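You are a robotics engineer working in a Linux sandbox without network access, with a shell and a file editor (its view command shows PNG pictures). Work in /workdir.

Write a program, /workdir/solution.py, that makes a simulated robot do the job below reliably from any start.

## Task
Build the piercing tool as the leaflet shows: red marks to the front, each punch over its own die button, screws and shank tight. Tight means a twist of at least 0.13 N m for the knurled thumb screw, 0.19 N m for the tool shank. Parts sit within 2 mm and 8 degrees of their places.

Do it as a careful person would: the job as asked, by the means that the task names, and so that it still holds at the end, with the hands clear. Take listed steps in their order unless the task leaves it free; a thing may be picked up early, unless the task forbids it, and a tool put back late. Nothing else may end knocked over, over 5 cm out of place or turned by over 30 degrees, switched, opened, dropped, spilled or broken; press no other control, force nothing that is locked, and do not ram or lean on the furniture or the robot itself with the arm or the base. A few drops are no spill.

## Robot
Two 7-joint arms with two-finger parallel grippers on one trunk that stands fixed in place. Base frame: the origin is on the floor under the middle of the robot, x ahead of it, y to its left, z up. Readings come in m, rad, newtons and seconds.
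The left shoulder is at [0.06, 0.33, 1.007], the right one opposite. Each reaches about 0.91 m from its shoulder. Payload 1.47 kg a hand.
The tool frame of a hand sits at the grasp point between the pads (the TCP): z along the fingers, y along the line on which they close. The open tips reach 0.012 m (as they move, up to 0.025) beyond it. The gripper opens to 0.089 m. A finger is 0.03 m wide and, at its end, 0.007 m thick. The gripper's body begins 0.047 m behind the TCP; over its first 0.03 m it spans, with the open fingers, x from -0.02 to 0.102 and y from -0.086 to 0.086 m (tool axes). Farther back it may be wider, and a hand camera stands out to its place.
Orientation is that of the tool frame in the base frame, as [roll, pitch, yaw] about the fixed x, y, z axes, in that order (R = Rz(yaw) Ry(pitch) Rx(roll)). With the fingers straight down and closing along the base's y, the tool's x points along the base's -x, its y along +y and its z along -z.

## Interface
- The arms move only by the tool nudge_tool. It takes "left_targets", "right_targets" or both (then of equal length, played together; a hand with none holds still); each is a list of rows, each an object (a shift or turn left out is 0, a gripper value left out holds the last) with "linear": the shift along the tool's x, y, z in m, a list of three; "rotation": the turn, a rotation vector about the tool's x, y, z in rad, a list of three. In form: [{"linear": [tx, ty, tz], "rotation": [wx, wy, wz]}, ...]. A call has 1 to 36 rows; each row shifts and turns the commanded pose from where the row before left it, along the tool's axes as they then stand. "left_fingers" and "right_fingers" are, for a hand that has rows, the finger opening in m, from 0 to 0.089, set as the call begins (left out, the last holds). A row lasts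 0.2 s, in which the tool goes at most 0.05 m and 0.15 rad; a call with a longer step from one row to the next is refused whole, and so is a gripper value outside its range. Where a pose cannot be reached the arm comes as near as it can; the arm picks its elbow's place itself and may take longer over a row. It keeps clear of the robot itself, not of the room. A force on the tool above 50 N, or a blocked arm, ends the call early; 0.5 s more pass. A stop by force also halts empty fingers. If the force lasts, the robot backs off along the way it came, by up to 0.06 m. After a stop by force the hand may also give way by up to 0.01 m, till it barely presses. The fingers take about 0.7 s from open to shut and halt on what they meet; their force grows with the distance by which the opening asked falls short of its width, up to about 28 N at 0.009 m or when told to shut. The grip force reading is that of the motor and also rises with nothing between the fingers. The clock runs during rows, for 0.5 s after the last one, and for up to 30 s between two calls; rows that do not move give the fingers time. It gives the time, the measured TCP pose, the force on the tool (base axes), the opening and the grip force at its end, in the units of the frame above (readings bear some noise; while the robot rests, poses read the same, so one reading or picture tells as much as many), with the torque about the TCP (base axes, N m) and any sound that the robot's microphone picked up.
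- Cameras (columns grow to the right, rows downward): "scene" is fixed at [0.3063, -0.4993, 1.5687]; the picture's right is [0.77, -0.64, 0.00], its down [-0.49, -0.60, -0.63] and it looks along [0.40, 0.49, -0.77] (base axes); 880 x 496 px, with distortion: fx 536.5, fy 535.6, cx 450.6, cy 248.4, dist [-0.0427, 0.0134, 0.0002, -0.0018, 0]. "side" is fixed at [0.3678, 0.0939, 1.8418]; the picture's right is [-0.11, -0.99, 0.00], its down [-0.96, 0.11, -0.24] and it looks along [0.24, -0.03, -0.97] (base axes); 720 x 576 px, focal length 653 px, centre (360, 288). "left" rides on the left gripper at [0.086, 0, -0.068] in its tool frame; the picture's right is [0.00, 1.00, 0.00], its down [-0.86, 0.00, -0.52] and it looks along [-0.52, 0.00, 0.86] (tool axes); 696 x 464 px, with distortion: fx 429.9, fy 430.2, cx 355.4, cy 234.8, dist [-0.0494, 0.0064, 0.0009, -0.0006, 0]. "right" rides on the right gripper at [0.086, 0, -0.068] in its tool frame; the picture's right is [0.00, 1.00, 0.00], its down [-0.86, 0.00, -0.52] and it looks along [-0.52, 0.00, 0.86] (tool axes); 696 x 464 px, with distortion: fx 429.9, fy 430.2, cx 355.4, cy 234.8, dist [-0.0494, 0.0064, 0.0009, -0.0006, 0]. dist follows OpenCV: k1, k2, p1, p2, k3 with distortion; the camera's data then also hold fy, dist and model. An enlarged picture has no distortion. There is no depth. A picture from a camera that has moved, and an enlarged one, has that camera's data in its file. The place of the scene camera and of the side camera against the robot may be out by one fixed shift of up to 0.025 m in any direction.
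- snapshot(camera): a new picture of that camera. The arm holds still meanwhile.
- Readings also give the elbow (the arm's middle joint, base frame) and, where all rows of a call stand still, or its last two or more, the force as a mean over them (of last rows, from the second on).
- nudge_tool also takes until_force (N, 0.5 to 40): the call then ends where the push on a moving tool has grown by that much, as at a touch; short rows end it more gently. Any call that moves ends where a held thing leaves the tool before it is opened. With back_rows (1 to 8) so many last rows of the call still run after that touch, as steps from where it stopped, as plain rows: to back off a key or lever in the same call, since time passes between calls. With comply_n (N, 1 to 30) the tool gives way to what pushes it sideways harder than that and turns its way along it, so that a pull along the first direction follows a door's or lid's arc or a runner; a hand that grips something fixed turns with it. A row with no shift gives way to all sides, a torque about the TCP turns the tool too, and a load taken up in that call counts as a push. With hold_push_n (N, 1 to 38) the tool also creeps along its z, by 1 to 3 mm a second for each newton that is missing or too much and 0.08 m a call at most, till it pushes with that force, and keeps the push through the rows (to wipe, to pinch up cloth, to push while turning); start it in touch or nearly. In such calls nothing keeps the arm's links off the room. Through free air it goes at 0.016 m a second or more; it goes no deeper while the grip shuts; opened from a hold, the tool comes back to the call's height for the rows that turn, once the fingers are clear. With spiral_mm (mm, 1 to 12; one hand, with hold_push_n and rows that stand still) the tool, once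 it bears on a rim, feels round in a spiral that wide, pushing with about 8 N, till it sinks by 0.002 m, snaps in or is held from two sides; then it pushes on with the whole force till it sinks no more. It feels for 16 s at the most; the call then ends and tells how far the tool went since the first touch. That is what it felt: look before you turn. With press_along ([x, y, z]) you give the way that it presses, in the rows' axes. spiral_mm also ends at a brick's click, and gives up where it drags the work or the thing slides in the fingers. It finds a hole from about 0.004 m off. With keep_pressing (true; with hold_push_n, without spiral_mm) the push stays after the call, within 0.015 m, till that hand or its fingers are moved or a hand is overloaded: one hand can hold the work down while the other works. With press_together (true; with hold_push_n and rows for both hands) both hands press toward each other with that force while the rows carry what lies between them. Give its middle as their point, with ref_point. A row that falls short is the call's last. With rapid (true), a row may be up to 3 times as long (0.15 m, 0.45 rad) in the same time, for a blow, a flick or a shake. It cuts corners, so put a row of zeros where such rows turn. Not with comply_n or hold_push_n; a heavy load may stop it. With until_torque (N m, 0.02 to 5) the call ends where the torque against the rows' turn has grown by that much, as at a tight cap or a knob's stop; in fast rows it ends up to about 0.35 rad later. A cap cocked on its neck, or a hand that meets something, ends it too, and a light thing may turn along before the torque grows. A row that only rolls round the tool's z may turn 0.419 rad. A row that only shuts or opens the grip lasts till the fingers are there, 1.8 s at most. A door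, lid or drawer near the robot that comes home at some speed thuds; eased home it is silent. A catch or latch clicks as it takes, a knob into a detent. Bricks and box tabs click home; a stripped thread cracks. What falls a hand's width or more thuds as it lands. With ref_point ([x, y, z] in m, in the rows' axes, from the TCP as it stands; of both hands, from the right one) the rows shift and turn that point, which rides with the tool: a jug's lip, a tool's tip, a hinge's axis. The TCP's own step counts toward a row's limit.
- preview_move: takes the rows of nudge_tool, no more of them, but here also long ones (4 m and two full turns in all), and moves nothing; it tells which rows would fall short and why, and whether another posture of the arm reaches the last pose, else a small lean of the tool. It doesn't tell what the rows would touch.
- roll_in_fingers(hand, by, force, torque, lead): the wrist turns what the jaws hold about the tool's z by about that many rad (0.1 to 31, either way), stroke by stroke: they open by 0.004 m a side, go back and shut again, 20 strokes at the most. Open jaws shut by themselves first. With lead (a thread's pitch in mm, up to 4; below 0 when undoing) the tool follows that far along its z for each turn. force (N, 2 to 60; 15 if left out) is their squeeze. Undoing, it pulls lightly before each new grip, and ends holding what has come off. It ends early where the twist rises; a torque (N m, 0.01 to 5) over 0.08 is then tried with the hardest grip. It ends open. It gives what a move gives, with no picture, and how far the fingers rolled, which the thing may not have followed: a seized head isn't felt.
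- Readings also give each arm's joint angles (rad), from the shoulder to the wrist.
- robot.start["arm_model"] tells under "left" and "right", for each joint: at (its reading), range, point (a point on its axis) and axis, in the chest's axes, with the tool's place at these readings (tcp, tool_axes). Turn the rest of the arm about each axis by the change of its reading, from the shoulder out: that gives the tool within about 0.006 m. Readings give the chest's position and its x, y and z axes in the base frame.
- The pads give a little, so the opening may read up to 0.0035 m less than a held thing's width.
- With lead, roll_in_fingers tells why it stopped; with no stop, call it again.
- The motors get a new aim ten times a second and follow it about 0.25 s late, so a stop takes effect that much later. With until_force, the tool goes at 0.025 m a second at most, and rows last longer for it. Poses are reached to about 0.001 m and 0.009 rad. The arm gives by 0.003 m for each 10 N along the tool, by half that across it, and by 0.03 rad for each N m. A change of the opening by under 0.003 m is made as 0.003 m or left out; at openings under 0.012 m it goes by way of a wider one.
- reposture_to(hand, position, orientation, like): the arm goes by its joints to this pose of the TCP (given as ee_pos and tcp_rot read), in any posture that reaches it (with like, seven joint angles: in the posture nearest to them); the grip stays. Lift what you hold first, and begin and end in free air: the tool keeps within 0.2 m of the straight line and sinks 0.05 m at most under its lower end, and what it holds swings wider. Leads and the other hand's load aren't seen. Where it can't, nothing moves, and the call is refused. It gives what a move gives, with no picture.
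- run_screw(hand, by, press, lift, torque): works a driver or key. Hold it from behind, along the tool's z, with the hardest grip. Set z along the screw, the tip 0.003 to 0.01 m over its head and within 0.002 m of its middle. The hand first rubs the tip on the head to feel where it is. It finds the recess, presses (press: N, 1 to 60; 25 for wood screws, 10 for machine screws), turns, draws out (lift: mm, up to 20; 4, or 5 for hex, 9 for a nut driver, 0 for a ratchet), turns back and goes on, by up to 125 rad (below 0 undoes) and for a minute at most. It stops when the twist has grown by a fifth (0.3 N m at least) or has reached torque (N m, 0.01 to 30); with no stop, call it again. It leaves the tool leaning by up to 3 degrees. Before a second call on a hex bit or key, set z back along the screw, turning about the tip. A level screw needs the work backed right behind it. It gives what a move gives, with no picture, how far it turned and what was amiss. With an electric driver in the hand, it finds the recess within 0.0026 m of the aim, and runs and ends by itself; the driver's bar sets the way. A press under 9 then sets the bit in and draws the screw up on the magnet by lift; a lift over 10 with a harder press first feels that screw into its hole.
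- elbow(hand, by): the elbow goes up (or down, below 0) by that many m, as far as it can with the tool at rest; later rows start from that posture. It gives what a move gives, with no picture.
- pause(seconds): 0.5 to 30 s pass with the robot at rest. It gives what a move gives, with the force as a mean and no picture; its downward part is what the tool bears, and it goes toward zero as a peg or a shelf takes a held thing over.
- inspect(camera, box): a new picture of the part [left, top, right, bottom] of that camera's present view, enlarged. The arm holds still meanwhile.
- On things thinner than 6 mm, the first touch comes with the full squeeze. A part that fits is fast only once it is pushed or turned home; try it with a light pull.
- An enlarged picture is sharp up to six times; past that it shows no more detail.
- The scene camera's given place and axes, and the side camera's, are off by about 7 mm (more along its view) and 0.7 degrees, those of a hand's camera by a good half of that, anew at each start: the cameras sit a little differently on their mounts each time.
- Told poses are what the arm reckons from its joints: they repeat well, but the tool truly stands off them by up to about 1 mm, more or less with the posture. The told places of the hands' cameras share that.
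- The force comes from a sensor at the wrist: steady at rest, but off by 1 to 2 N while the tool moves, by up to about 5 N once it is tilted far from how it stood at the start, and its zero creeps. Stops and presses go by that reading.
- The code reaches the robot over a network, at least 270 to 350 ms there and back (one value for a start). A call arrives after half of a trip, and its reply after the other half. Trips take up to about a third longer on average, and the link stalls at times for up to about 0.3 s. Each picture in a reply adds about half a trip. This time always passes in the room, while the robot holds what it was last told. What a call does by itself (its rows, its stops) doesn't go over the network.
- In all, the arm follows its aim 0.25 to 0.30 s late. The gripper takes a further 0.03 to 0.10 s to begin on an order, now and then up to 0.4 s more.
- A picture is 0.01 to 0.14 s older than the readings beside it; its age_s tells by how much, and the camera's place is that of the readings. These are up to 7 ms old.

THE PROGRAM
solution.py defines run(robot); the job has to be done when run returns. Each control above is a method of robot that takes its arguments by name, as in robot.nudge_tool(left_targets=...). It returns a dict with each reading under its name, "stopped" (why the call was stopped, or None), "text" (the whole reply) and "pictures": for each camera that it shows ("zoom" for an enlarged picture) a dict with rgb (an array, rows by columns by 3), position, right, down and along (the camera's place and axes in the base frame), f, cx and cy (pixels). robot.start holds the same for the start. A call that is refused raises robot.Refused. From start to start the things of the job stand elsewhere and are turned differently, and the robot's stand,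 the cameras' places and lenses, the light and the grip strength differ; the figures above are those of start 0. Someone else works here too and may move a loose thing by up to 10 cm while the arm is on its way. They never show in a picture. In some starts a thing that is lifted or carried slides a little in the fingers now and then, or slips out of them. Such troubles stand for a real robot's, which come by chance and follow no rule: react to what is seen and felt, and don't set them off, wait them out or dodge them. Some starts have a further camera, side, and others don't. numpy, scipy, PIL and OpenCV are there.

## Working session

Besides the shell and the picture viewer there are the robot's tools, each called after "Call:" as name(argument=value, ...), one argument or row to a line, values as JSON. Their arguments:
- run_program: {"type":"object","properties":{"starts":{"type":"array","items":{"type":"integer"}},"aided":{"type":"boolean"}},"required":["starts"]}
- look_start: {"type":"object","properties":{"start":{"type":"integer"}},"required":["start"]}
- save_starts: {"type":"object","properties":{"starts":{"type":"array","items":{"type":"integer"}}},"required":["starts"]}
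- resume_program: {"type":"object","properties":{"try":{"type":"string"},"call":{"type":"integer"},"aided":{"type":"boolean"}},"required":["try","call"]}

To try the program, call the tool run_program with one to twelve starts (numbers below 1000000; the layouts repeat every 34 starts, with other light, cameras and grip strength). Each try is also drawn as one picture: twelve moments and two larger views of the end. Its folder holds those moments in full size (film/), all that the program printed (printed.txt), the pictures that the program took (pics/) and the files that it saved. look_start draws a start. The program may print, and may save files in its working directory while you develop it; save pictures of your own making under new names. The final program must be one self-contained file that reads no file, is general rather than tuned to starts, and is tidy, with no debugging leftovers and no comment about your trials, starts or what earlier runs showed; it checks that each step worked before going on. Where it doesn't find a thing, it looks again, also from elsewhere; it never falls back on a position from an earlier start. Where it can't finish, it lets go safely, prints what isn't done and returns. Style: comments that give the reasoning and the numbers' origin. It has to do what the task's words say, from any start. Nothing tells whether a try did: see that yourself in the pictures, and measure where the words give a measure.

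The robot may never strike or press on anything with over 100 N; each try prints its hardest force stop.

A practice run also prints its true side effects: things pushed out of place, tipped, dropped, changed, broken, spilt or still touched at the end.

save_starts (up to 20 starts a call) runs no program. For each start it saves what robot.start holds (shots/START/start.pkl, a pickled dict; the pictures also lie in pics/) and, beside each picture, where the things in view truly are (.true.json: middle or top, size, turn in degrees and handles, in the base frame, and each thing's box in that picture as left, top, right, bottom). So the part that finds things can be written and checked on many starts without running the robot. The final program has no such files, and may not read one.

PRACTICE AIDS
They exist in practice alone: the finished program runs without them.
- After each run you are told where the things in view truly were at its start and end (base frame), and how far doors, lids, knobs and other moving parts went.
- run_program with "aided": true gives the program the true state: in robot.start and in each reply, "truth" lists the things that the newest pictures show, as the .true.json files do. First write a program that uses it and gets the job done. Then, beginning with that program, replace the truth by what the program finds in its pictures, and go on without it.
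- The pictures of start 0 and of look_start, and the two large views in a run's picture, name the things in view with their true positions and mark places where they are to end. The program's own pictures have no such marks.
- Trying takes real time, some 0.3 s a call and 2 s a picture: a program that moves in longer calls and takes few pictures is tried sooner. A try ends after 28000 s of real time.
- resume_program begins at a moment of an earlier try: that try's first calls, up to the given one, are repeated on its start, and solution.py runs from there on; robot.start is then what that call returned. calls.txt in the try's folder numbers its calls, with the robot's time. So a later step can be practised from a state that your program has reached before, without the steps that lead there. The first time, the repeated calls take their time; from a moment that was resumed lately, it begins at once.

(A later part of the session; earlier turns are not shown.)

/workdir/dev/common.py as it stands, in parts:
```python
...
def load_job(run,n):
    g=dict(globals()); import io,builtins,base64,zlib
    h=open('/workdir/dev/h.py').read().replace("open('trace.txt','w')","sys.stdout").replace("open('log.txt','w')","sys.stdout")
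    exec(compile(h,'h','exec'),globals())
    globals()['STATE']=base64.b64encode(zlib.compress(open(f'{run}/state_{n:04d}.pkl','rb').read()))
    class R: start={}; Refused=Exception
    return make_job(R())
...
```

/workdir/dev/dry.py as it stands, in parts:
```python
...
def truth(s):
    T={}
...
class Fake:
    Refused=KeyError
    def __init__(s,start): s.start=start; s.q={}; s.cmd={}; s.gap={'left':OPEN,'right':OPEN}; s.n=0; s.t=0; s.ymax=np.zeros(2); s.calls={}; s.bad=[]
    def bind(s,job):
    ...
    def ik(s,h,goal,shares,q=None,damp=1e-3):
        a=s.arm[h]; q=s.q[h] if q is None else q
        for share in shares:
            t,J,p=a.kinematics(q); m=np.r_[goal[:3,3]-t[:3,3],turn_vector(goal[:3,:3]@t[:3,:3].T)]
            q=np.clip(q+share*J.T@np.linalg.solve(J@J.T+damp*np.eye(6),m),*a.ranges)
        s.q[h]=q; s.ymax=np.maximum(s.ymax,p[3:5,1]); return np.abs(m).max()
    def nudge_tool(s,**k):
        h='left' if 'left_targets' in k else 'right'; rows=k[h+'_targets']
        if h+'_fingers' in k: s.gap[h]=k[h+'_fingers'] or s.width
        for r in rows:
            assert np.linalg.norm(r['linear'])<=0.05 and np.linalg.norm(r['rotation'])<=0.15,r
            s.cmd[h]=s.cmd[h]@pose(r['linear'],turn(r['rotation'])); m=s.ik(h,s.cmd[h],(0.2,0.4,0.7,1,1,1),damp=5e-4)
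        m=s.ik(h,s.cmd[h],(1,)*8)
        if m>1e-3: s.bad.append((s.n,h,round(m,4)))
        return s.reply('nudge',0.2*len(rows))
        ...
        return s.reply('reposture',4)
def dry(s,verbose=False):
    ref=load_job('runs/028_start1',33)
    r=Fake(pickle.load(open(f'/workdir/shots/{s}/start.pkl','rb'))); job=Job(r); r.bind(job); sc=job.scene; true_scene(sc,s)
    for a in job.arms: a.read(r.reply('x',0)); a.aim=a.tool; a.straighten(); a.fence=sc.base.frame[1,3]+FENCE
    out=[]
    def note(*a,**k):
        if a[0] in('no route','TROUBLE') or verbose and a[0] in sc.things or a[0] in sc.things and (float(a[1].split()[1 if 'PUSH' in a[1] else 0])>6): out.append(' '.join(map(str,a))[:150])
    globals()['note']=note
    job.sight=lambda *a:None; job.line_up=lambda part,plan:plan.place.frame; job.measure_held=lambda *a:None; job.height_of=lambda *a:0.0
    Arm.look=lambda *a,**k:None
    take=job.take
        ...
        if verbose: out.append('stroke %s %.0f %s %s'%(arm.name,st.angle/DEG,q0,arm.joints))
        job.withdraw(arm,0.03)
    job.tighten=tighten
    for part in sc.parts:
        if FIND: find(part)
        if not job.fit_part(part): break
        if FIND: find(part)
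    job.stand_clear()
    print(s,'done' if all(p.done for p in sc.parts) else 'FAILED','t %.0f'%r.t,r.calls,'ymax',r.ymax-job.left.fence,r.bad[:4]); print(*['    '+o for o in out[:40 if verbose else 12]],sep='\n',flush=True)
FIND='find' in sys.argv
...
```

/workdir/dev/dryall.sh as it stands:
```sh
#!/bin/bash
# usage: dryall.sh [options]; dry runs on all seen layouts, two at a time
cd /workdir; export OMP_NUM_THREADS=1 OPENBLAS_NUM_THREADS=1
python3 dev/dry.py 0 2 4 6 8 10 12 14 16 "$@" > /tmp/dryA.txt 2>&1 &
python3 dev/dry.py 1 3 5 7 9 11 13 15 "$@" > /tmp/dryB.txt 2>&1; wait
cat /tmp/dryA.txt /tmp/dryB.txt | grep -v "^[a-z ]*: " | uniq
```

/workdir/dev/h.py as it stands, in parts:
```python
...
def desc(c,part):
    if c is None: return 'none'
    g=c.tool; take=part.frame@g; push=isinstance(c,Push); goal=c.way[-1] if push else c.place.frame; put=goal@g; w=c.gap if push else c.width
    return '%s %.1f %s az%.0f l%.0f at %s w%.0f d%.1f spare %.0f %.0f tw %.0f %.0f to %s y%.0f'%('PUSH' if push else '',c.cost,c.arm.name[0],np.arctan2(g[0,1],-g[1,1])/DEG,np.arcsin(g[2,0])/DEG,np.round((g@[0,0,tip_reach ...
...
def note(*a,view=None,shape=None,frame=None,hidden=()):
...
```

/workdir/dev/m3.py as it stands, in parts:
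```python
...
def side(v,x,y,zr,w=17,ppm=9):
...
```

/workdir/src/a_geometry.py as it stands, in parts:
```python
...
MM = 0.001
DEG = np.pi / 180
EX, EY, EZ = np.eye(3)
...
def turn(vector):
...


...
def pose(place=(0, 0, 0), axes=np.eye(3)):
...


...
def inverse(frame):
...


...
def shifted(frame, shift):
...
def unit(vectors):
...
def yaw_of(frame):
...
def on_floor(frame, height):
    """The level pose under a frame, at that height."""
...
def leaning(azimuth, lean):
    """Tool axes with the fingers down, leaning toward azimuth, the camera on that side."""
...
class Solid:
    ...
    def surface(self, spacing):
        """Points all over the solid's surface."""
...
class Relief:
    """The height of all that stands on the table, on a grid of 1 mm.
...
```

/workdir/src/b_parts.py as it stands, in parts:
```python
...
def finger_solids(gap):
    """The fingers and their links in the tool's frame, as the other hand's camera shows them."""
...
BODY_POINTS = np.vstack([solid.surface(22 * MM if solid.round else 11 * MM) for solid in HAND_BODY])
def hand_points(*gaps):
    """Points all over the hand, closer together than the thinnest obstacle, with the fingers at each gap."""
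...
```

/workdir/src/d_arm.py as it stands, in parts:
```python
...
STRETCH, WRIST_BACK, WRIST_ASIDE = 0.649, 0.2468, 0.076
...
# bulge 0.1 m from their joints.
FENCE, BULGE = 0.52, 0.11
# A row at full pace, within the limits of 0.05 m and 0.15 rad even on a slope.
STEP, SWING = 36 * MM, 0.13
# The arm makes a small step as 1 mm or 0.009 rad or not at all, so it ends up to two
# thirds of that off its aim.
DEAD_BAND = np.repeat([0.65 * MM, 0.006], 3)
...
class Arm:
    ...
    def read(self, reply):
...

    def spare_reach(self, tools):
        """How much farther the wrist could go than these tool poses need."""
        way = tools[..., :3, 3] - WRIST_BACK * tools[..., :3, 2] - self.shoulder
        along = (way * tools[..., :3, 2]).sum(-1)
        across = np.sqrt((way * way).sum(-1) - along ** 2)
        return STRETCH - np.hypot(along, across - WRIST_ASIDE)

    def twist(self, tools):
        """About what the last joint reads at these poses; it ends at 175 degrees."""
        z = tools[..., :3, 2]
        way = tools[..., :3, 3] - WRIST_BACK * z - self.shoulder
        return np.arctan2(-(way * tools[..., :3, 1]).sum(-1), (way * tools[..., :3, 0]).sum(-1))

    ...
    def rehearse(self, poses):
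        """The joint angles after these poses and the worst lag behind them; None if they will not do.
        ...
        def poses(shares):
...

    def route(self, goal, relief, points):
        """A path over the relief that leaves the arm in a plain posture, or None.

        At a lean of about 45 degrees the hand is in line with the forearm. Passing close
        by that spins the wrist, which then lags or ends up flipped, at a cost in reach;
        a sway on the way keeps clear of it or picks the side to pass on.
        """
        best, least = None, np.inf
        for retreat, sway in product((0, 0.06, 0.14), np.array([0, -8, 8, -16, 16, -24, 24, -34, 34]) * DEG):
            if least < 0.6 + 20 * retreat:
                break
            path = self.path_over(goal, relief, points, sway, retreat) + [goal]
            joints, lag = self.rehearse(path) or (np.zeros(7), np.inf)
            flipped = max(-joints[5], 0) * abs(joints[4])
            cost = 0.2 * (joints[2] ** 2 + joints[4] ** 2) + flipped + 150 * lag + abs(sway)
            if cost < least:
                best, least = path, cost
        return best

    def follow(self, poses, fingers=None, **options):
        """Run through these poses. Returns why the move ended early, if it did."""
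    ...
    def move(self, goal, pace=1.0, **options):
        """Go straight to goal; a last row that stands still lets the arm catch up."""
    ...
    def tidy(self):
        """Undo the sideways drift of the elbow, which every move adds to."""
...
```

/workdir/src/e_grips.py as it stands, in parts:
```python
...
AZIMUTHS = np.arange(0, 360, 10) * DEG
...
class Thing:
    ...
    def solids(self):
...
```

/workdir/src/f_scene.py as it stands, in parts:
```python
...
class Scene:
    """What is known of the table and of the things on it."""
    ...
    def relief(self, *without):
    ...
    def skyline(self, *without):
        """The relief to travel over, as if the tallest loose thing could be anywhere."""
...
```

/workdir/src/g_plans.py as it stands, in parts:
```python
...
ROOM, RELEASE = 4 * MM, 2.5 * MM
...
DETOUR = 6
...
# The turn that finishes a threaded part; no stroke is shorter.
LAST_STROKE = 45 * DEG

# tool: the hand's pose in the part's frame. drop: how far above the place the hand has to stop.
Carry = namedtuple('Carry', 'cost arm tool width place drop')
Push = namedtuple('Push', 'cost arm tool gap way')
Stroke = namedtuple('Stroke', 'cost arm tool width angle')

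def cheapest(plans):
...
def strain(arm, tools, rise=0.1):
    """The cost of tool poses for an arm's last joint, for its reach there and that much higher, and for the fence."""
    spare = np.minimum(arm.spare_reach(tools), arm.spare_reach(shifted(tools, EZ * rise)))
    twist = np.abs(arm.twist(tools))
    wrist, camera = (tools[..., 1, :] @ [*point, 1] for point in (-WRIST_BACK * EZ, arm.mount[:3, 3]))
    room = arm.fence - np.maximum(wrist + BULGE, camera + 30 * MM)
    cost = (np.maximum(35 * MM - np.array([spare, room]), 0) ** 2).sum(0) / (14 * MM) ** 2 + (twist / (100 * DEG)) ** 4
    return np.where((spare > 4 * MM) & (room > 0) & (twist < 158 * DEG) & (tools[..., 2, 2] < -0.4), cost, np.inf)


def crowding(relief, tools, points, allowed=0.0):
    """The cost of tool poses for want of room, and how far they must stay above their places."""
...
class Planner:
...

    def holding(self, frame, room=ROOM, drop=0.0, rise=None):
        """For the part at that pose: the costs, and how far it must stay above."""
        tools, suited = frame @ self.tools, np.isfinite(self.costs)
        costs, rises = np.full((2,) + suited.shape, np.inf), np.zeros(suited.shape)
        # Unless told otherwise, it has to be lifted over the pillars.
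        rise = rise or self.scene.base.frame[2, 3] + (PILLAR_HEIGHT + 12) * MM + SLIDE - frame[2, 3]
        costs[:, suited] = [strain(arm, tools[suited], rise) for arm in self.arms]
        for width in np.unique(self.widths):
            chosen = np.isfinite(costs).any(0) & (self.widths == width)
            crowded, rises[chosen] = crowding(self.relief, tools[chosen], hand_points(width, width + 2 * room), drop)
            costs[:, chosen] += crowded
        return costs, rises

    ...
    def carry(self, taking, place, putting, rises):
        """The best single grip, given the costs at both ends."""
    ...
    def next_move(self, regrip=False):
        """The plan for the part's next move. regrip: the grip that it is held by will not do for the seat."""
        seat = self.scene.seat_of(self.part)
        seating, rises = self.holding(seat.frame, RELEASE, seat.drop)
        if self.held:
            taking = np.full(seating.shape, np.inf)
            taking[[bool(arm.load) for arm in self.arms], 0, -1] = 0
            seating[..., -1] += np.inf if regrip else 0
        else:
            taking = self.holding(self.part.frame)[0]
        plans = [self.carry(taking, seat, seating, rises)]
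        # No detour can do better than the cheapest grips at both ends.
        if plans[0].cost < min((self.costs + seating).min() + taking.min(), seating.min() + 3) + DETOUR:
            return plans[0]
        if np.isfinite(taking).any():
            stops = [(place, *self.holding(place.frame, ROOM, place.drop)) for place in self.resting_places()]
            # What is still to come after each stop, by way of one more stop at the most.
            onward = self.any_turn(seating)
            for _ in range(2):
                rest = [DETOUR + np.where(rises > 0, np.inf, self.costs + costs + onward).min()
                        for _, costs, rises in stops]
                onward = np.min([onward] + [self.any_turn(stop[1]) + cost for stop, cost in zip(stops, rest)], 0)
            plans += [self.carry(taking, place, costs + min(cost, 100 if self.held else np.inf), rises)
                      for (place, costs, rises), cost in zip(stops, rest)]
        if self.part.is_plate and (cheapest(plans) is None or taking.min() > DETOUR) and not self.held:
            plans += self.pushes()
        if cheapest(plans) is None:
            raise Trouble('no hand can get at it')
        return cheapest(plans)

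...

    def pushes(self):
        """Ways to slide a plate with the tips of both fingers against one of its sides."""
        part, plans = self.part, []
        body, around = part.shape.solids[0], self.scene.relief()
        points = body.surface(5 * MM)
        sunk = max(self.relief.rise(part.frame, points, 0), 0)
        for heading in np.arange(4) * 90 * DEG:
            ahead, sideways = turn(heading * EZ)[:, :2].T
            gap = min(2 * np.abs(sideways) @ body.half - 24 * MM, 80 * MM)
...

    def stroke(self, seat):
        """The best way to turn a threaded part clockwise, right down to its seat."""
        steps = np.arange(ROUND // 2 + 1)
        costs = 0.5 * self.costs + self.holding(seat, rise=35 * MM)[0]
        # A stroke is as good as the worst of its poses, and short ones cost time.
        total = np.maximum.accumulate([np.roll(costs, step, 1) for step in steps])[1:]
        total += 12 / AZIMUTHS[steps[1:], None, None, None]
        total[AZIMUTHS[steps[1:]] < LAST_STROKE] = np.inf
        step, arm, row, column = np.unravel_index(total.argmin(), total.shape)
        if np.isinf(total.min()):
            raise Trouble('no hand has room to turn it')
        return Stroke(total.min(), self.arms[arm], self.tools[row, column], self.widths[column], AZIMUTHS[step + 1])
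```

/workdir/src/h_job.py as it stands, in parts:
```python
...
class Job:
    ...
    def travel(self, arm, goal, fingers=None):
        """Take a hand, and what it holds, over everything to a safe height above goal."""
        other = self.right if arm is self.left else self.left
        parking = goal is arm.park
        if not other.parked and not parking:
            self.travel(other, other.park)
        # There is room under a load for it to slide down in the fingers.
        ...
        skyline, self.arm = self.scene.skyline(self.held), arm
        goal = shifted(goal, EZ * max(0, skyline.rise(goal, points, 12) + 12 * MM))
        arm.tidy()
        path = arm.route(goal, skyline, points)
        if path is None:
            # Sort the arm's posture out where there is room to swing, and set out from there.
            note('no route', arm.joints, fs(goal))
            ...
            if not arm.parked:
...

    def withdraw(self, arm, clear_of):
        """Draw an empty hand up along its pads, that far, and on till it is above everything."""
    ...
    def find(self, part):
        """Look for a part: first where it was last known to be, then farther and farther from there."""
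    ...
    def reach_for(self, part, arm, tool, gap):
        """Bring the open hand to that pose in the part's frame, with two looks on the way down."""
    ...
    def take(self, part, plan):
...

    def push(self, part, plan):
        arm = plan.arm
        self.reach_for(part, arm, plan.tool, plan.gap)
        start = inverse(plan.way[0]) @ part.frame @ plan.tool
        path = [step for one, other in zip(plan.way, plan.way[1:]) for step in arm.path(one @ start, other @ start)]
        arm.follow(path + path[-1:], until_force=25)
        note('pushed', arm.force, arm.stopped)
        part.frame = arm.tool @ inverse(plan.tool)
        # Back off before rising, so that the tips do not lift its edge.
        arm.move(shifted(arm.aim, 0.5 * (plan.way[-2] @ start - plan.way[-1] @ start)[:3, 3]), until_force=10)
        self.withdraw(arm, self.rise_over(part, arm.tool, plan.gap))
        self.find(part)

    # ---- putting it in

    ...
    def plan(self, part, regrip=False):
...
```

```bash
cd /workdir; cp -r src dev/src_030; python3 - <<'E'
def sub(f,a,b,n=1):
    s=open(f).read(); assert s.count(a)>=1,(f,a); open(f,'w').write(s.replace(a,b,n))
def between(f,a,b,new):
    s=open(f).read(); i=s.index(a); j=s.index(b,i); open(f,'w').write(s[:i]+new+s[j:])
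between('src/d_arm.py',"    def spare_reach(self, tools):","    def twist(",'''    def wrist(self, tools):
        """About where the wrist is at these tool poses: beside the tool's axis, on the shoulder's side."""
        z = tools[..., :3, 2]
        knuckle = tools[..., :3, 3] - WRIST_BACK * z
        return knuckle + WRIST_ASIDE * unit(np.cross(z, np.cross(self.shoulder - knuckle, z)))

    def spare_reach(self, tools):
        """How much farther the wrist could go than these tool poses need."""
        return STRETCH - np.linalg.norm(self.wrist(tools) - self.shoulder, axis=-1)

    def fence_room(self, tools):
        """How far the wrist and the hand keep from the fence at these tool poses."""
        hand = tools[..., 1, :3] @ OUTLINE[:, :3].T + tools[..., 1, 3:] + OUTLINE[:, 3]
        return self.fence - np.maximum(hand.max(-1), self.wrist(tools)[..., 1] + BULGE)

''')
sub('src/d_arm.py',"""FENCE, BULGE = 0.52, 0.11
""","""FENCE, BULGE = 0.52, 0.11
# Balls (x, y, z, radius) round the wrist's knuckle, the camera, and the open fingers and their links.
OUTLINE = np.array([(0, 0, -240, 70), (86, 0, -85, 35), (0, 60, -60, 40), (0, -60, -60, 40),
                    (0, 45, 10, 25), (0, -45, 10, 25)]) * MM
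""")
sub('src/g_plans.py',"""    twist = np.abs(arm.twist(tools))
    wrist, camera = (tools[..., 1, :] @ [*point, 1] for point in (-WRIST_BACK * EZ, arm.mount[:3, 3]))
    room = arm.fence - np.maximum(wrist + BULGE, camera + 30 * MM)
""","""    twist, room = np.abs(arm.twist(tools)), arm.fence_room(tools)
""")
sub('src/g_plans.py',"""Push = namedtuple('Push', 'cost arm tool gap way')
""","""# way: the hand's shifts, step by step. end: where that should leave the part.
Push = namedtuple('Push', 'cost arm tool way end')
""")
sub('src/g_plans.py',"plans += self.pushes()","plans += self.first_pushes()")
between('src/g_plans.py',"    def pushes(self):","    def stroke(",'''    def pokes(self, frame, point, ahead):
        """The few best ways to stand the shut fingertips just outside a plate's side, at that point of its top edge."""
        tips = FINGERTIPS @ np.swapaxes(POKING, 1, 2)
        tools = []
        for height in (self.scene.table + 3 * MM, point[2] - 4.5 * MM):
            rise = height - tips[..., 2].min(1)
            lead = np.where(tips[..., 2] + rise[:, None] < point[2] + 2 * MM, tips @ ahead, -np.inf).argmax(1)
            place = point - 5 * MM * ahead - tips[np.arange(len(tips)), lead]
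            tools.append(pose(np.c_[place[:, :2], rise], POKING))
        tools = np.concatenate(tools)
        # A low, upright finger pushes best.
        costs = (np.array([strain(arm, tools) for arm in self.arms]) + 3 + 2 * tools[:, 2, 2]
                 + 2 * (np.arange(len(tools)) >= len(POKING)) + (tools[:, 2, 0] < 0))
        chosen = np.isfinite(costs).any(0)
        around = Relief([solid.moved(frame) for solid in self.part.shape.solids], 0.0)
        costs[:, chosen] += np.maximum(*[crowding(relief, tools[chosen], SHUT_HAND)[0] for relief in (self.relief, around)])
        best = np.column_stack(np.unravel_index(costs.argsort(None)[:4], costs.shape))
        return [(costs[arm, tool], self.arms[arm], tools[tool]) for arm, tool in best if np.isfinite(costs[arm, tool])]

    def pushes(self, frame):
        """Ways to slide a plate from that pose, with the shut fingertips against one of its sides.

        Friction under it resists turning as if it acted at about 0.7 of the way to the
        corners. So a push at a point of the plate moves it along an arc.
        """
        body, table = self.part.shape.solids[0], self.scene.table
        points, floor = body.surface(6 * MM), on_floor(frame, table)
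        sunk = max(self.relief.rise(frame, points, 0), 0)
        limits = self.scene.base.frame[:2, 3] + [-0.17, FENCE - 60 * MM]
        for heading, share in product(np.arange(4) * 90 * DEG, (-0.75, -0.4, 0, 0.4, 0.75)):
            ahead, aside = turn(heading * EZ)[:, :2].T
            contact = (share * aside - ahead + 2 * EZ) * body.half
            pokes = self.pokes(frame, carry(frame, contact), floor[:3, :3] @ ahead)
            for force in [ahead + slant * aside for slant in (-0.25, 0, 0.25) if pokes]:
                spin = np.cross(contact, force)[2] / (0.7 * np.hypot(*body.half[:2])) ** 2
                scale = 10 * MM / np.linalg.norm(force + spin * np.cross(EZ, contact))
                step, frames = floor @ pose(scale * force, turn(scale * spin * EZ)) @ inverse(floor), [frame]
                while len(frames) < 14 and abs(len(frames) * scale * spin) < 70 * DEG:
                    moved = step @ frames[-1]
                    # A leaning plate rides up on what it leans on; any higher step stops it.
                    rise = self.relief.rise(moved, points, 1) - sunk
                    if rise > 4.5 * MM or moved[0, 3] < limits[0] or moved[1, 3] > max(limits[1], frame[1, 3]):
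                        break
                    frames.append(shifted(moved, EZ * max(rise, 0)))
                way = np.array([carry(moved, contact) - carry(frame, contact) for moved in frames]) * [1, 1, 0]
                way[1:] += 5 * MM * floor[:3, :3] @ ahead
                costs = []
                for cost, arm, tool in pokes:
                    hands = pose(tool[:3, 3] + way, tool[:3, :3])
                    costs.append(cost + np.maximum.accumulate(
                        strain(arm, hands) + crowding(self.relief, hands, SHUT_HAND)[0]))
                for count in range(2, len(frames), 2):
                    cost, (_, arm, tool) = min(zip(np.array(costs)[:, count], pokes), key=lambda pair: pair[0])
                    # Pushed off what it leans on, it falls flat.
                    flat = on_floor(frames[count], table)
                    end = flat if self.relief.rise(flat, points, 0) < MM else frames[count]
                    if np.isfinite(cost):
                        yield Push(DETOUR + cost / 2 + 0.2 * count, arm, inverse(frame) @ tool, way[:count + 1], end)

    def first_pushes(self):
        """Pushes that leave the plate where it can be taken, at once or after two more at the most."""
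        grips = self.tools[np.isfinite(self.costs) & (self.costs < self.costs.min() + 2)]
        chains, seen = [(0, None, self.part.frame)], set()
        for _ in range(3):
            chains = sorted(((cost + push.cost, first or push, push.end) for cost, first, frame in chains
                             for push in self.pushes(frame)), key=lambda chain: chain[0])
            plans, fresh = [], []
            for cost, first, frame in chains:
                cell = tuple(np.rint([*frame[:2, 3] / (20 * MM), yaw_of(frame) / (15 * DEG)]))
                if cell not in seen:
                    seen.add(cell)
                    tools = frame @ grips
                    costs = np.min([strain(arm, tools) for arm in self.arms], 0)
                    best = costs.argsort()[:40][np.isfinite(np.sort(costs)[:40])]
                    costs = costs[best] + crowding(self.relief, tools[best], self.open_hand)[0]
                    plans.append(first._replace(cost=cost + DETOUR + 2 * costs.min(initial=np.inf)))
                    lack = max(np.minimum(arm.spare_reach(tools), arm.fence_room(tools)).max() for arm in self.arms)
                    fresh.append((cost - 100 * lack, (cost, first, frame)))
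            if cheapest(plans):
                break
            chains = [chain for _, chain in sorted(fresh, key=lambda pair: pair[0])[:20]]
        return plans

''')
sub('src/g_plans.py',"""LAST_STROKE = 45 * DEG
""","""LAST_STROKE = 45 * DEG
# For pushing: the shut hand, its fingertips, and the axes that it may have.
SHUT_HAND = hand_points(0)
FINGERTIPS = np.vstack([solid.surface(3 * MM) for solid in finger_solids(0)[:6]])
POKING = leaning(AZIMUTHS[::3, None], np.array([-35, -20, 0, 20, 35, 45, 53]) * DEG).reshape(-1, 3, 3)
""")
E
python3 - <<'E'
exec(open('/workdir/dev/dry.py').read().split("class Fake")[0])
print(len(BODY_POINTS),len(SHUT_HAND),len(FINGERTIPS),len(hand_points(0.056,0.064)))
for s,n in ((5,'punch holder'),(10,'punch holder'),(8,'stripper plate'),(11,'stripper plate'),(6,'punch holder'),(7,'punch holder'),(16,'punch holder'),(12,'punch holder')): print(s,truth(s)[n])
sc=Scene()
for p in sc.parts:
    if p.is_plate: print(p.name,len(p.grips))
E
```

```text
1326 2430 2300 3438
5 {'name': 'punch holder', 'centre': [0.899, 0.406, 0.769], 'size': [0.19, 0.046, 0.034], 'yaw': -98.0, 'tilt': 25, 'foot_top_z': [0.74, 0.798], 'box': [68, 264, 182, 301]}
10 {'name': 'punch holder', 'centre': [0.873, 0.421, 0.766], 'size': [0.19, 0.046, 0.034], 'yaw': 84.0, 'tilt': 28, 'foot_top_z': [0.74, 0.792], 'box': [104, 164, 213, 192]}
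8 {'name': 'stripper plate', 'centre': [0.891, 0.412, 0.746], 'size': [0.116, 0.056, 0.012], 'yaw': 90.0, 'tilt': 0, 'foot_top_z': [0.74, 0.752], 'box': [144, 129, 216, 163]}
11 {'name': 'stripper plate', 'centre': [0.796, 0.437, 0.755], 'size': [0.116, 0.056, 0.012], 'yaw': -44.0, 'tilt': 11, 'foot_top_z': [0.74, 0.771], 'box': [173, 411, 211, 465]}
6 {'name': 'punch holder', 'centre': [0.895, 0.391, 0.761], 'size': [0.19, 0.046, 0.034], 'yaw': -136.0, 'tilt': 3, 'foot_top_z': [0.74, 0.783], 'box': [237, 74, 266, 156]}
7 {'name': 'punch holder', 'centre': [0.925, 0.36, 0.761], 'size': [0.19, 0.046, 0.034], 'yaw': 14.0, 'tilt': 2, 'foot_top_z': [0.74, 0.783], 'box': [128, 177, 199, 256]}
16 {'name': 'punch holder', 'centre': [0.869, 0.366, 0.77], 'size': [0.19, 0.046, 0.034], 'yaw': 10.0, 'tilt': 8, 'foot_top_z': [0.74, 0.799], 'box': [86, 194, 156, 313]}
12 {'name': 'punch holder', 'centre': [0.898, 0.349, 0.77], 'size': [0.19, 0.046, 0.034], 'yaw': 170.0, 'tilt': 21, 'foot_top_z': [0.746, 0.795], 'box': [133, 181, 174, 278]}
packing plate 378
die plate 378
stripper plate 252
punch holder 274
backing plate 378
```

```bash
cd /workdir; cat > dev/ed.py <<'E'
def sub(f,a,b,n=1):
    f='/workdir/'+f; s=open(f).read(); assert s.count(a)>=1,(f,a); open(f,'w').write(s.replace(a,b,n))
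def between(f,a,b,new):
    f='/workdir/'+f; s=open(f).read(); i=s.index(a); j=s.index(b,i); open(f,'w').write(s[:i]+new+s[j:])
E
python3 - <<'E'
exec(open('dev/ed.py').read())
sub('src/g_plans.py','''    def holding(self, frame, room=ROOM, drop=0.0, rise=None):
        """For the part at that pose: the costs, and how far it must stay above."""
        tools, suited = frame @ self.tools, np.isfinite(self.costs)
''','''    def holding(self, frame, room=ROOM, drop=0.0, rise=None, every=1):
        """For the part at that pose: the costs of every so many grips, and how far it must stay above."""
        tools, suited = frame @ self.tools, np.isfinite(self.costs) & (np.arange(len(self.widths)) % every == 0)
''')
sub('src/g_plans.py','''        for width in np.unique(self.widths):
''','''        for width in np.unique(self.widths[np.isfinite(costs).any((0, 1))]):
''')
between('src/g_plans.py',"    def first_pushes(","    def stroke(",'''    def first_pushes(self):
        """Pushes that leave the plate where it can be taken, at once or after two more at the most."""
        grips = self.tools[np.isfinite(self.costs)][::5]

        def promise(chain):
            tools = chain[2] @ grips
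            return chain[0] - 100 * max(np.minimum(arm.spare_reach(tools), arm.fence_room(tools)).max()
                                        for arm in self.arms)
        # A chain is its cost, its first push and the pose that it ends at; of those that end alike, one is kept.
        chains, seen = [(0, None, self.part.frame)], set()
        for _ in range(3):
            longer = sorted(((cost + push.cost, first or push, push.end) for cost, first, frame in chains
                             for push in self.pushes(frame)), key=lambda chain: -chain[0])
            cells = {tuple(np.rint([*chain[2][:2, 3] / (15 * MM), yaw_of(chain[2]) / (10 * DEG)])): chain
                     for chain in longer}
            chains = [chain for cell, chain in cells.items() if cell not in seen]
            seen.update(cells)
            plans = [first._replace(cost=DETOUR + cost + 2 * (self.costs + self.holding(frame, every=5)[0]).min())
                     for cost, first, frame in chains]
            if cheapest(plans):
                break
            chains = sorted(chains, key=promise)[:20]
        return plans

''')
between('src/h_job.py',"    def push(self","    # ---- putting it in",'''    def push(self, part, plan):
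        arm = plan.arm
        self.reach_for(part, arm, plan.tool, 0)
        path = [shifted(arm.aim, shift) for shift in plan.way[1:]]
        arm.follow(path + path[-1:], until_force=25)
        note('pushed', arm.force, arm.stopped)
        part.frame = plan.end
        # Back off before rising, so that the tips do not lift its edge.
        arm.move(shifted(arm.aim, 3 * MM * unit(plan.way[-2] - plan.way[-1])), until_force=10)
        self.withdraw(arm, 30 * MM)
        self.find(part)

''')
sub('dev/h.py',"goal=c.way[-1] if push else c.place.frame; put=goal@g; w=c.gap if push else c.width","goal=c.end if push else c.place.frame; put=shifted(take,c.way[-1]) if push else goal@g; w=0 if push else c.width")
sub('dev/dry.py',"s.gap[h]=k[h+'_fingers'] or s.width","s.gap[h]=k[h+'_fingers'] or s.width*(s.gap[h]<0.08)")
sub('dev/dry.py',"s.q[h]=q; s.ymax=np.maximum(s.ymax,p[3:5,1])","s.q[h]=q\n        if p[3:5,1].max()>max(s.ymax.max()+0.002,a.fence-0.10) and s.n>4: s.bad.append((s.n,'y',sys._getframe(1).f_code.co_name,[f.name for f in traceback.extract_stack()[-6:-3]]))\n        s.ymax=np.maximum(s.ymax,p[3:5,1])")
sub('dev/dry.py',"r.bad[:4]","r.bad[-2:],'cpu %.0f'%(time.time()-t0)")
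sub('dev/dry.py',"def dry(s,verbose=False):\n","def dry(s,verbose=False):\n    t0=time.time()\n")
sub('dev/dry.py',"s.bad=[]","s.bad=[]; s.width=0")
E
time dev/dryall.sh
```

```text
0 done t 992 {'x': 2, 'reposture': 3, 'nudge': 374, 'elbow': 10} ymax [-0.09 -0.15] [(262, 'y', 'nudge_tool', ['advance', 'set_down', 'move']), (262, 'y', 'nudge_tool', ['advance', 'set_down', 'move'])] cpu 28
    packing plate  6.9 l az0 l15 at [20  0  0] w56 d5.2 spare 172 27 tw 102 69 to [711  30 761] y0
    die plate PUSH 17.1 l az55 l20 at [-76 -15   9] w0 d0.0 spare 50 63 tw 25 19 to [831 100 739] y37
    die plate  12.4 l az0 l40 at [ 7  0 11] w56 d0.0 spare 34 226 tw 55 -11 to [576 -40 739] y60
    punch holder  7.4 l az-80 l40 at [ 1 -3 24] w10 d0.0 spare 126 208 tw -58 63 to [676 230 739] y120
2 done t 942 {'x': 2, 'reposture': 3, 'nudge': 352, 'elbow': 9} ymax [-0.1  -0.11] [] cpu 25
    stripper plate  11.5 l az0 l15 at [7 0 5] w56 d0.2 spare 22 31 tw 83 70 to [711  30 780] y0
    punch holder  7.2 l az-90 l35 at [ 0 -3 23] w10 d0.0 spare 45 170 tw -29 70 to [686 240 739] y120
4 done t 949 {'x': 2, 'reposture': 4, 'nudge': 338, 'elbow': 9} ymax [-0.16 -0.27] [] cpu 15

6 done t 954 {'x': 2, 'reposture': 2, 'nudge': 354, 'elbow': 11} ymax [-0.11 -0.17] [] cpu 21
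    stripper plate  16.7 l az180 l45 at [ 4  0 14] w56 d0.0 spare 6 324 tw 80 71 to [576 280 757] y-135
8 done t 1045 {'x': 2, 'reposture': 6, 'nudge': 364, 'elbow': 11} ymax [-0.25 -0.21] [] cpu 22
    no route [ 2.4  -0.7  -2.1   2.4   0.18 -0.27 -1.  ] [703.1 166.6 887.9] yaw 40.00 tilt 135.00
    stripper plate PUSH 34.6 l az-90 l53 at [ 77 -25  15] w0 d0.0 spare 21 34 tw 27 6 to [862 309 739] y146
    stripper plate  16.0 l az0 l45 at [-16   0  14] w56 d0.0 spare 6 330 tw -80 -6 to [616 310 739] y90
10 done t 1029 {'x': 2, 'reposture': 4, 'nudge': 364, 'elbow': 16} ymax [-0.08 -0.14] [(259, 'y', 'nudge_tool', ['advance', 'set_down', 'move']), (259, 'y', 'nudge_tool', ['advance', 'set_down', 'move'])] cpu 24
    no route [ 2.22 -0.76 -1.88  2.51  0.58 -0.41 -1.36] [703.1 116.6 887.9] yaw 40.00 tilt 135.00
    punch holder PUSH 16.3 l az-85 l63 at [-35  27  15] w0 d0.0 spare 77 32 tw 7 7 to [897 429 739] y-173
    punch holder  7.4 l az-80 l45 at [ 1 -4 25] w10 d0.0 spare 37 232 tw -19 51 to [686 420 757] y150
12 done t 935 {'x': 2, 'reposture': 2, 'nudge': 352, 'elbow': 8} ymax [-0.12 -0.14] [] cpu 23
    packing plate  7.5 l az0 l15 at [20  0  0] w56 d5.2 spare 133 27 tw 108 69 to [711  30 761] y0
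    die plate  6.4 l az0 l10 at [-6  0  7] w56 d2.4 spare 51 28 tw 106 69 to [711  30 767] y0
    stripper plate PUSH 14.1 l az102 l17 at [28 56  3] w0 d0.0 spare 34 78 tw -8 -9 to [757 282 753] y-35
    stripper plate  9.9 l az0 l10 at [6 0 6] w56 d0.0 spare 33 23 tw 120 68 to [711  30 780] y0
14 done t 947 {'x': 2, 'reposture': 2, 'nudge': 352, 'elbow': 13} ymax [-0.12 -0.15] [] cpu 21
    packing plate  8.8 l az0 l10 at [11  0  4] w56 d3.5 spare 200 22 tw 107 68 to [711  30 761] y0
    stripper plate  8.0 l az0 l10 at [6 0 4] w56 d0.2 spare 33 23 tw 103 68 to [711  30 780] y0
    punch holder  6.5 l az-70 l20 at [ 0  0 19] w10 d0.0 spare 52 151 tw -26 56 to [686 250 739] y105
16 done t 946 {'x': 2, 'reposture': 3, 'nudge': 352, 'elbow': 8} ymax [-0.14 -0.15] [] cpu 19
    die plate  11.3 l az180 l5 at [-6  0  0] w56 d0.0 spare 157 183 tw -94 75 to [606 310 757] y-165
1 done t 944 {'x': 2, 'reposture': 3, 'nudge': 352, 'elbow': 11} ymax [-0.17 -0.16] [] cpu 21
    packing plate  6.4 l az0 l20 at [29  0  1] w56 d5.3 spare 183 32 tw 89 71 to [711  30 761] y0
    die plate PUSH 15.0 l az-15 l20 at [ 84 -12   2] w0 d0.0 spare 52 94 tw 20 21 to [682 203 739] y78
3 done t 933 {'x': 2, 'reposture': 3, 'nudge': 350, 'elbow': 11} ymax [-0.11 -0.12] [] cpu 20
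    packing plate  6.2 l az0 l20 at [25  0  4] w56 d6.0 spare 233 33 tw 94 71 to [711  30 761] y0
    stripper plate  13.6 l az180 l20 at [-16   0   6] w56 d0.0 spare 28 262 tw 71 -69 to [556 330 757] y-30
5 done t 929 {'x': 2, 'reposture': 2, 'nudge': 352, 'elbow': 6} ymax [-0.11 -0.14] [] cpu 18
    packing plate  6.7 l az0 l15 at [20  0  0] w56 d5.2 spare 183 27 tw 97 69 to [711  30 761] y0
    punch holder PUSH 21.0 l az98 l70 at [ 35 -26  18] w0 d0.0 spare 75 31 tw 6 6 to [924 412 739] y5
7 done t 954 {'x': 2, 'reposture': 3, 'nudge': 354, 'elbow': 10} ymax [-0.12 -0.17] [] cpu 19
    packing plate  6.2 l az0 l20 at [25  0  4] w56 d6.0 spare 198 33 tw 93 71 to [711  30 761] y0
    stripper plate  10.2 l az180 l15 at [-4  0  7] w56 d0.0 spare 54 202 tw 5 -99 to [576 310 757] y0
9 FAILED t 449 {'x': 2, 'reposture': 2, 'nudge': 202, 'elbow': 8} ymax [-0.11 -0.12] [] cpu 98
    packing plate PUSH 15.1 l az96 l45 at [49 52 12] w0 d0.0 spare 230 254 tw -11 -12 to [653 328 757] y-18
    packing plate PUSH 14.1 l az108 l20 at [ 79 -24 -10] w0 d0.0 spare 261 269 tw -9 -6 to [655 339 757] y-29
    packing plate PUSH 13.9 l az119 l20 at [ 24 -49 -10] w0 d0.0 spare 272 255 tw 2 -1 to [665 330 757] y-18
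    packing plate PUSH 14.5 l az168 l35 at [-93 -22  -6] w0 d0.0 spare 184 201 tw -70 -72 to [660 320 757] y-7
    packing plate PUSH 15.0 l az97 l35 at [48 51 10] w0 d0.0 spare 214 239 tw -9 -10 to [649 325 757] y-18
    packing plate PUSH 14.2 l az48 l0 at [ 80 -23 -15] w0 d0.0 spare 177 186 tw 52 55 to [651 336 757] y-29
    packing plate PUSH 14.2 l az179 l35 at [-92 -27  -6] w0 d0.0 spare 185 205 tw -70 -71 to [643 327 757] y-18
    packing plate PUSH 13.7 l az108 l20 at [ -2 -49 -10] w0 d0.0 spare 274 250 tw 2 2 to [663 325 757] y-22
    packing plate PUSH 14.7 l az172 l45 at [-99 -23  -4] w0 d0.0 spare 189 206 tw -79 -80 to [657 316 757] y-11
    packing plate PUSH 14.9 l az71 l35 at [22 52 10] w0 d0.0 spare 203 227 tw 40 41 to [641 324 757] y-19
    packing plate PUSH 14.1 l az109 l0 at [ 79 -26 -15] w0 d0.0 spare 189 197 tw -8 -5 to [643 335 757] y-30
    packing plate PUSH 13.8 l az120 l0 at [ 45 -51 -15] w0 d0.0 spare 209 189 tw -1 -3 to [652 331 757] y-18
11 done t 985 {'x': 2, 'reposture': 3, 'nudge': 364, 'elbow': 14} ymax [-0.13 -0.13] [] cpu 22
    packing plate  9.6 l az0 l10 at [11  0  4] w56 d3.5 spare 163 22 tw 115 68 to [711  30 761] y0
    no route [ 0.54  0.29 -0.11  2.43  1.18 -0.29 -0.7 ] [705.3  50.  886.3] yaw 0.00 tilt 145.00
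    stripper plate PUSH 17.4 l az104 l56 at [-22  58  17] w0 d0.0 spare 49 103 tw -72 -77 to [769 382 765] y86
    punch holder  7.0 l az-90 l30 at [ 0 -1 22] w10 d0.0 spare 55 253 tw -19 67 to [596 240 739] y120
13 done t 993 {'x': 2, 'reposture': 3, 'nudge': 349, 'elbow': 16} ymax [-0.22 -0.21] [] cpu 18
    stripper plate  14.5 l az180 l40 at [-13   0  11] w56 d0.0 spare 13 142 tw -94 -109 to [596 420 757] y15
15 done t 960 {'x': 2, 'reposture': 3, 'nudge': 360, 'elbow': 15} ymax [-0.12 -0.16] [] cpu 21
    packing plate  16.1 l az180 l0 at [ 0  0 -4] w56 d0.0 spare 244 239 tw -90 74 to [546 320 757] y-165
    packing plate  9.2 l az180 l-20 at [5 0 1] w56 d5.3 spare 207 22 tw 66 -111 to [711 -20 761] y0
    die plate PUSH 16.0 l az-66 l35 at [ 82 -31   5] w0 d0.0 spare 57 49 tw -7 -16 to [779 169 739] y113
    die plate  10.3 l az0 l25 at [31  0 10] w56 d2.0 spare 48 20 tw -43 69 to [711 -20 767] y0
real	3m59.133s
user	7m9.830s
sys	0m4.433s
```

```bash
cd /workdir; python3 - <<'E'
exec(open('dev/ed.py').read())
sub('src/g_plans.py','''        if self.part.is_plate and (cheapest(plans) is None or taking.min() > DETOUR) and not self.held:
            plans += self.first_pushes()
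''','''        # A plate is pushed first if that makes it so much easier to take.
        at_once = 2 * (self.costs + taking).min() if cheapest(plans) else np.inf
        if self.part.is_plate and not self.held and at_once > 2.5 * DETOUR:
            plans = [push for push in self.first_pushes() if push.cost < at_once] or plans
''')
sub('src/d_arm.py','''    def route(self, goal, relief, points):
        """A path over the relief that leaves the arm in a plain posture, or None.
''','''    def route(self, goal, relief, points, sink=0.0):
        """A path over the relief that leaves the arm in a plain posture, fit to sink that far; or None.
''')
sub('src/d_arm.py','''self.rehearse(path) or''','''self.rehearse(path + self.path(goal, shifted(goal, -EZ * sink))) or''')
sub('src/h_job.py','''        goal = shifted(goal, EZ * max(0, skyline.rise(goal, points, 12) + 12 * MM))
        arm.tidy()
        path = arm.route(goal, skyline, points)
''','''        rise = max(0, skyline.rise(goal, points, 12) + 12 * MM)
        goal = shifted(goal, EZ * rise)
        arm.tidy()
        path = arm.route(goal, skyline, points, rise)
''')
sub('src/h_job.py','''            path = arm.route(goal, skyline, points)
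            if path is None:
                raise''','''            path = arm.route(goal, skyline, points, rise)
            if path is None:
                raise''')
E
time dev/dryall.sh | grep -v "^    [a-z ]*  [6-9]\.[0-9] "
```

```text
0 done t 992 {'x': 2, 'reposture': 3, 'nudge': 374, 'elbow': 10} ymax [-0.13 -0.15] [] cpu 25
    die plate PUSH 17.1 l az55 l20 at [-76 -15   9] w0 d0.0 spare 50 63 tw 25 19 to [831 100 739] y37
    die plate  12.4 l az0 l40 at [ 7  0 11] w56 d0.0 spare 34 226 tw 55 -11 to [576 -40 739] y60
2 done t 967 {'x': 2, 'reposture': 3, 'nudge': 363, 'elbow': 10} ymax [-0.12 -0.13] [] cpu 25
    stripper plate PUSH 14.9 l az104 l35 at [-21  51  16] w0 d0.0 spare 92 134 tw -34 -36 to [743 365 757] y31
4 done t 949 {'x': 2, 'reposture': 4, 'nudge': 338, 'elbow': 9} ymax [-0.16 -0.27] [] cpu 15

6 done t 955 {'x': 2, 'reposture': 2, 'nudge': 354, 'elbow': 12} ymax [-0.11 -0.17] [] cpu 21
    stripper plate  16.7 l az180 l45 at [ 4  0 14] w56 d0.0 spare 6 324 tw 80 71 to [576 280 757] y-135
8 done t 1045 {'x': 2, 'reposture': 6, 'nudge': 364, 'elbow': 11} ymax [-0.25 -0.21] [] cpu 23
    no route [ 2.4  -0.7  -2.1   2.4   0.18 -0.27 -1.  ] [703.1 166.6 887.9] yaw 40.00 tilt 135.00
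    stripper plate PUSH 34.6 l az-90 l53 at [ 77 -25  15] w0 d0.0 spare 21 34 tw 27 6 to [862 309 739] y146
    stripper plate  16.0 l az0 l45 at [-16   0  14] w56 d0.0 spare 6 330 tw -80 -6 to [616 310 739] y90
10 done t 1048 {'x': 2, 'reposture': 5, 'nudge': 368, 'elbow': 15} ymax [-0.2  -0.14] [(64, 'right', np.float64(0.4386)), (65, 'right', np.float64(0.5251))] cpu 27
    TROUBLE round die button the right hand did not get where it should (None)
    no route [ 3.05 -1.34 -1.61  1.29  1.29 -0.98 -2.38] [703.1 116.6 887.9] yaw 40.00 tilt 135.00
    punch holder PUSH 16.3 l az-85 l63 at [-35  27  15] w0 d0.0 spare 77 32 tw 7 7 to [897 429 739] y-173
    no route [ 0.12  1.17 -0.35  1.11  0.3   0.14  0.12] [672.9 424.7 893.4] yaw -20.00 tilt 135.00
12 done t 935 {'x': 2, 'reposture': 2, 'nudge': 352, 'elbow': 8} ymax [-0.12 -0.14] [] cpu 25
    stripper plate PUSH 14.1 l az102 l17 at [28 56  3] w0 d0.0 spare 34 78 tw -8 -9 to [757 282 753] y-35
14 done t 950 {'x': 2, 'reposture': 2, 'nudge': 352, 'elbow': 15} ymax [-0.12 -0.15] [] cpu 22
16 done t 947 {'x': 2, 'reposture': 3, 'nudge': 352, 'elbow': 8} ymax [-0.14 -0.15] [] cpu 22
    die plate  11.3 l az180 l5 at [-6  0  0] w56 d0.0 spare 157 183 tw -94 75 to [606 310 757] y-165
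1 done t 944 {'x': 2, 'reposture': 3, 'nudge': 352, 'elbow': 11} ymax [-0.17 -0.16] [] cpu 20
    die plate PUSH 15.0 l az-15 l20 at [ 84 -12   2] w0 d0.0 spare 52 94 tw 20 21 to [682 203 739] y78
3 done t 933 {'x': 2, 'reposture': 3, 'nudge': 350, 'elbow': 11} ymax [-0.11 -0.12] [] cpu 19
    stripper plate  13.6 l az180 l20 at [-16   0   6] w56 d0.0 spare 28 262 tw 71 -69 to [556 330 757] y-30
5 done t 929 {'x': 2, 'reposture': 2, 'nudge': 352, 'elbow': 6} ymax [-0.13 -0.15] [] cpu 18
    punch holder PUSH 21.0 l az98 l70 at [ 35 -26  18] w0 d0.0 spare 75 31 tw 6 6 to [924 412 739] y5
7 done t 954 {'x': 2, 'reposture': 3, 'nudge': 354, 'elbow': 10} ymax [-0.12 -0.17] [] cpu 19
    stripper plate  10.2 l az180 l15 at [-4  0  7] w56 d0.0 spare 54 202 tw 5 -99 to [576 310 757] y0
9 FAILED t 449 {'x': 2, 'reposture': 2, 'nudge': 202, 'elbow': 8} ymax [-0.11 -0.12] [] cpu 101
    packing plate PUSH 15.1 l az96 l45 at [49 52 12] w0 d0.0 spare 230 254 tw -11 -12 to [653 328 757] y-18
    packing plate PUSH 14.1 l az108 l20 at [ 79 -24 -10] w0 d0.0 spare 261 269 tw -9 -6 to [655 339 757] y-29
    packing plate PUSH 13.9 l az119 l20 at [ 24 -49 -10] w0 d0.0 spare 272 255 tw 2 -1 to [665 330 757] y-18
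    packing plate PUSH 14.5 l az168 l35 at [-93 -22  -6] w0 d0.0 spare 184 201 tw -70 -72 to [660 320 757] y-7
    packing plate PUSH 15.0 l az97 l35 at [48 51 10] w0 d0.0 spare 214 239 tw -9 -10 to [649 325 757] y-18
    packing plate PUSH 14.2 l az48 l0 at [ 80 -23 -15] w0 d0.0 spare 177 186 tw 52 55 to [651 336 757] y-29
    packing plate PUSH 14.2 l az179 l35 at [-92 -27  -6] w0 d0.0 spare 185 205 tw -70 -71 to [643 327 757] y-18
    packing plate PUSH 13.7 l az108 l20 at [ -2 -49 -10] w0 d0.0 spare 274 250 tw 2 2 to [663 325 757] y-22
    packing plate PUSH 14.7 l az172 l45 at [-99 -23  -4] w0 d0.0 spare 189 206 tw -79 -80 to [657 316 757] y-11
    packing plate PUSH 14.9 l az71 l35 at [22 52 10] w0 d0.0 spare 203 227 tw 40 41 to [641 324 757] y-19
    packing plate PUSH 14.1 l az109 l0 at [ 79 -26 -15] w0 d0.0 spare 189 197 tw -8 -5 to [643 335 757] y-30
    packing plate PUSH 13.8 l az120 l0 at [ 45 -51 -15] w0 d0.0 spare 209 189 tw -1 -3 to [652 331 757] y-18
11 done t 979 {'x': 2, 'reposture': 3, 'nudge': 363, 'elbow': 13} ymax [-0.13 -0.13] [] cpu 24
    stripper plate PUSH 17.4 l az104 l56 at [-22  58  17] w0 d0.0 spare 49 103 tw -72 -77 to [769 382 765] y86
13 done t 995 {'x': 2, 'reposture': 3, 'nudge': 349, 'elbow': 17} ymax [-0.22 -0.21] [] cpu 19
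    stripper plate  14.5 l az180 l40 at [-13   0  11] w56 d0.0 spare 13 142 tw -94 -109 to [596 420 757] y15
15 done t 960 {'x': 2, 'reposture': 3, 'nudge': 360, 'elbow': 15} ymax [-0.12 -0.16] [] cpu 22
    packing plate  16.1 l az180 l0 at [ 0  0 -4] w56 d0.0 spare 244 239 tw -90 74 to [546 320 757] y-165
    die plate PUSH 16.0 l az-66 l35 at [ 82 -31   5] w0 d0.0 spare 57 49 tw -7 -16 to [779 169 739] y113
    die plate  10.3 l az0 l25 at [31  0 10] w56 d2.0 spare 48 20 tw -43 69 to [711 -20 767] y0
real	4m3.121s
user	7m23.968s
sys	0m3.239s
```

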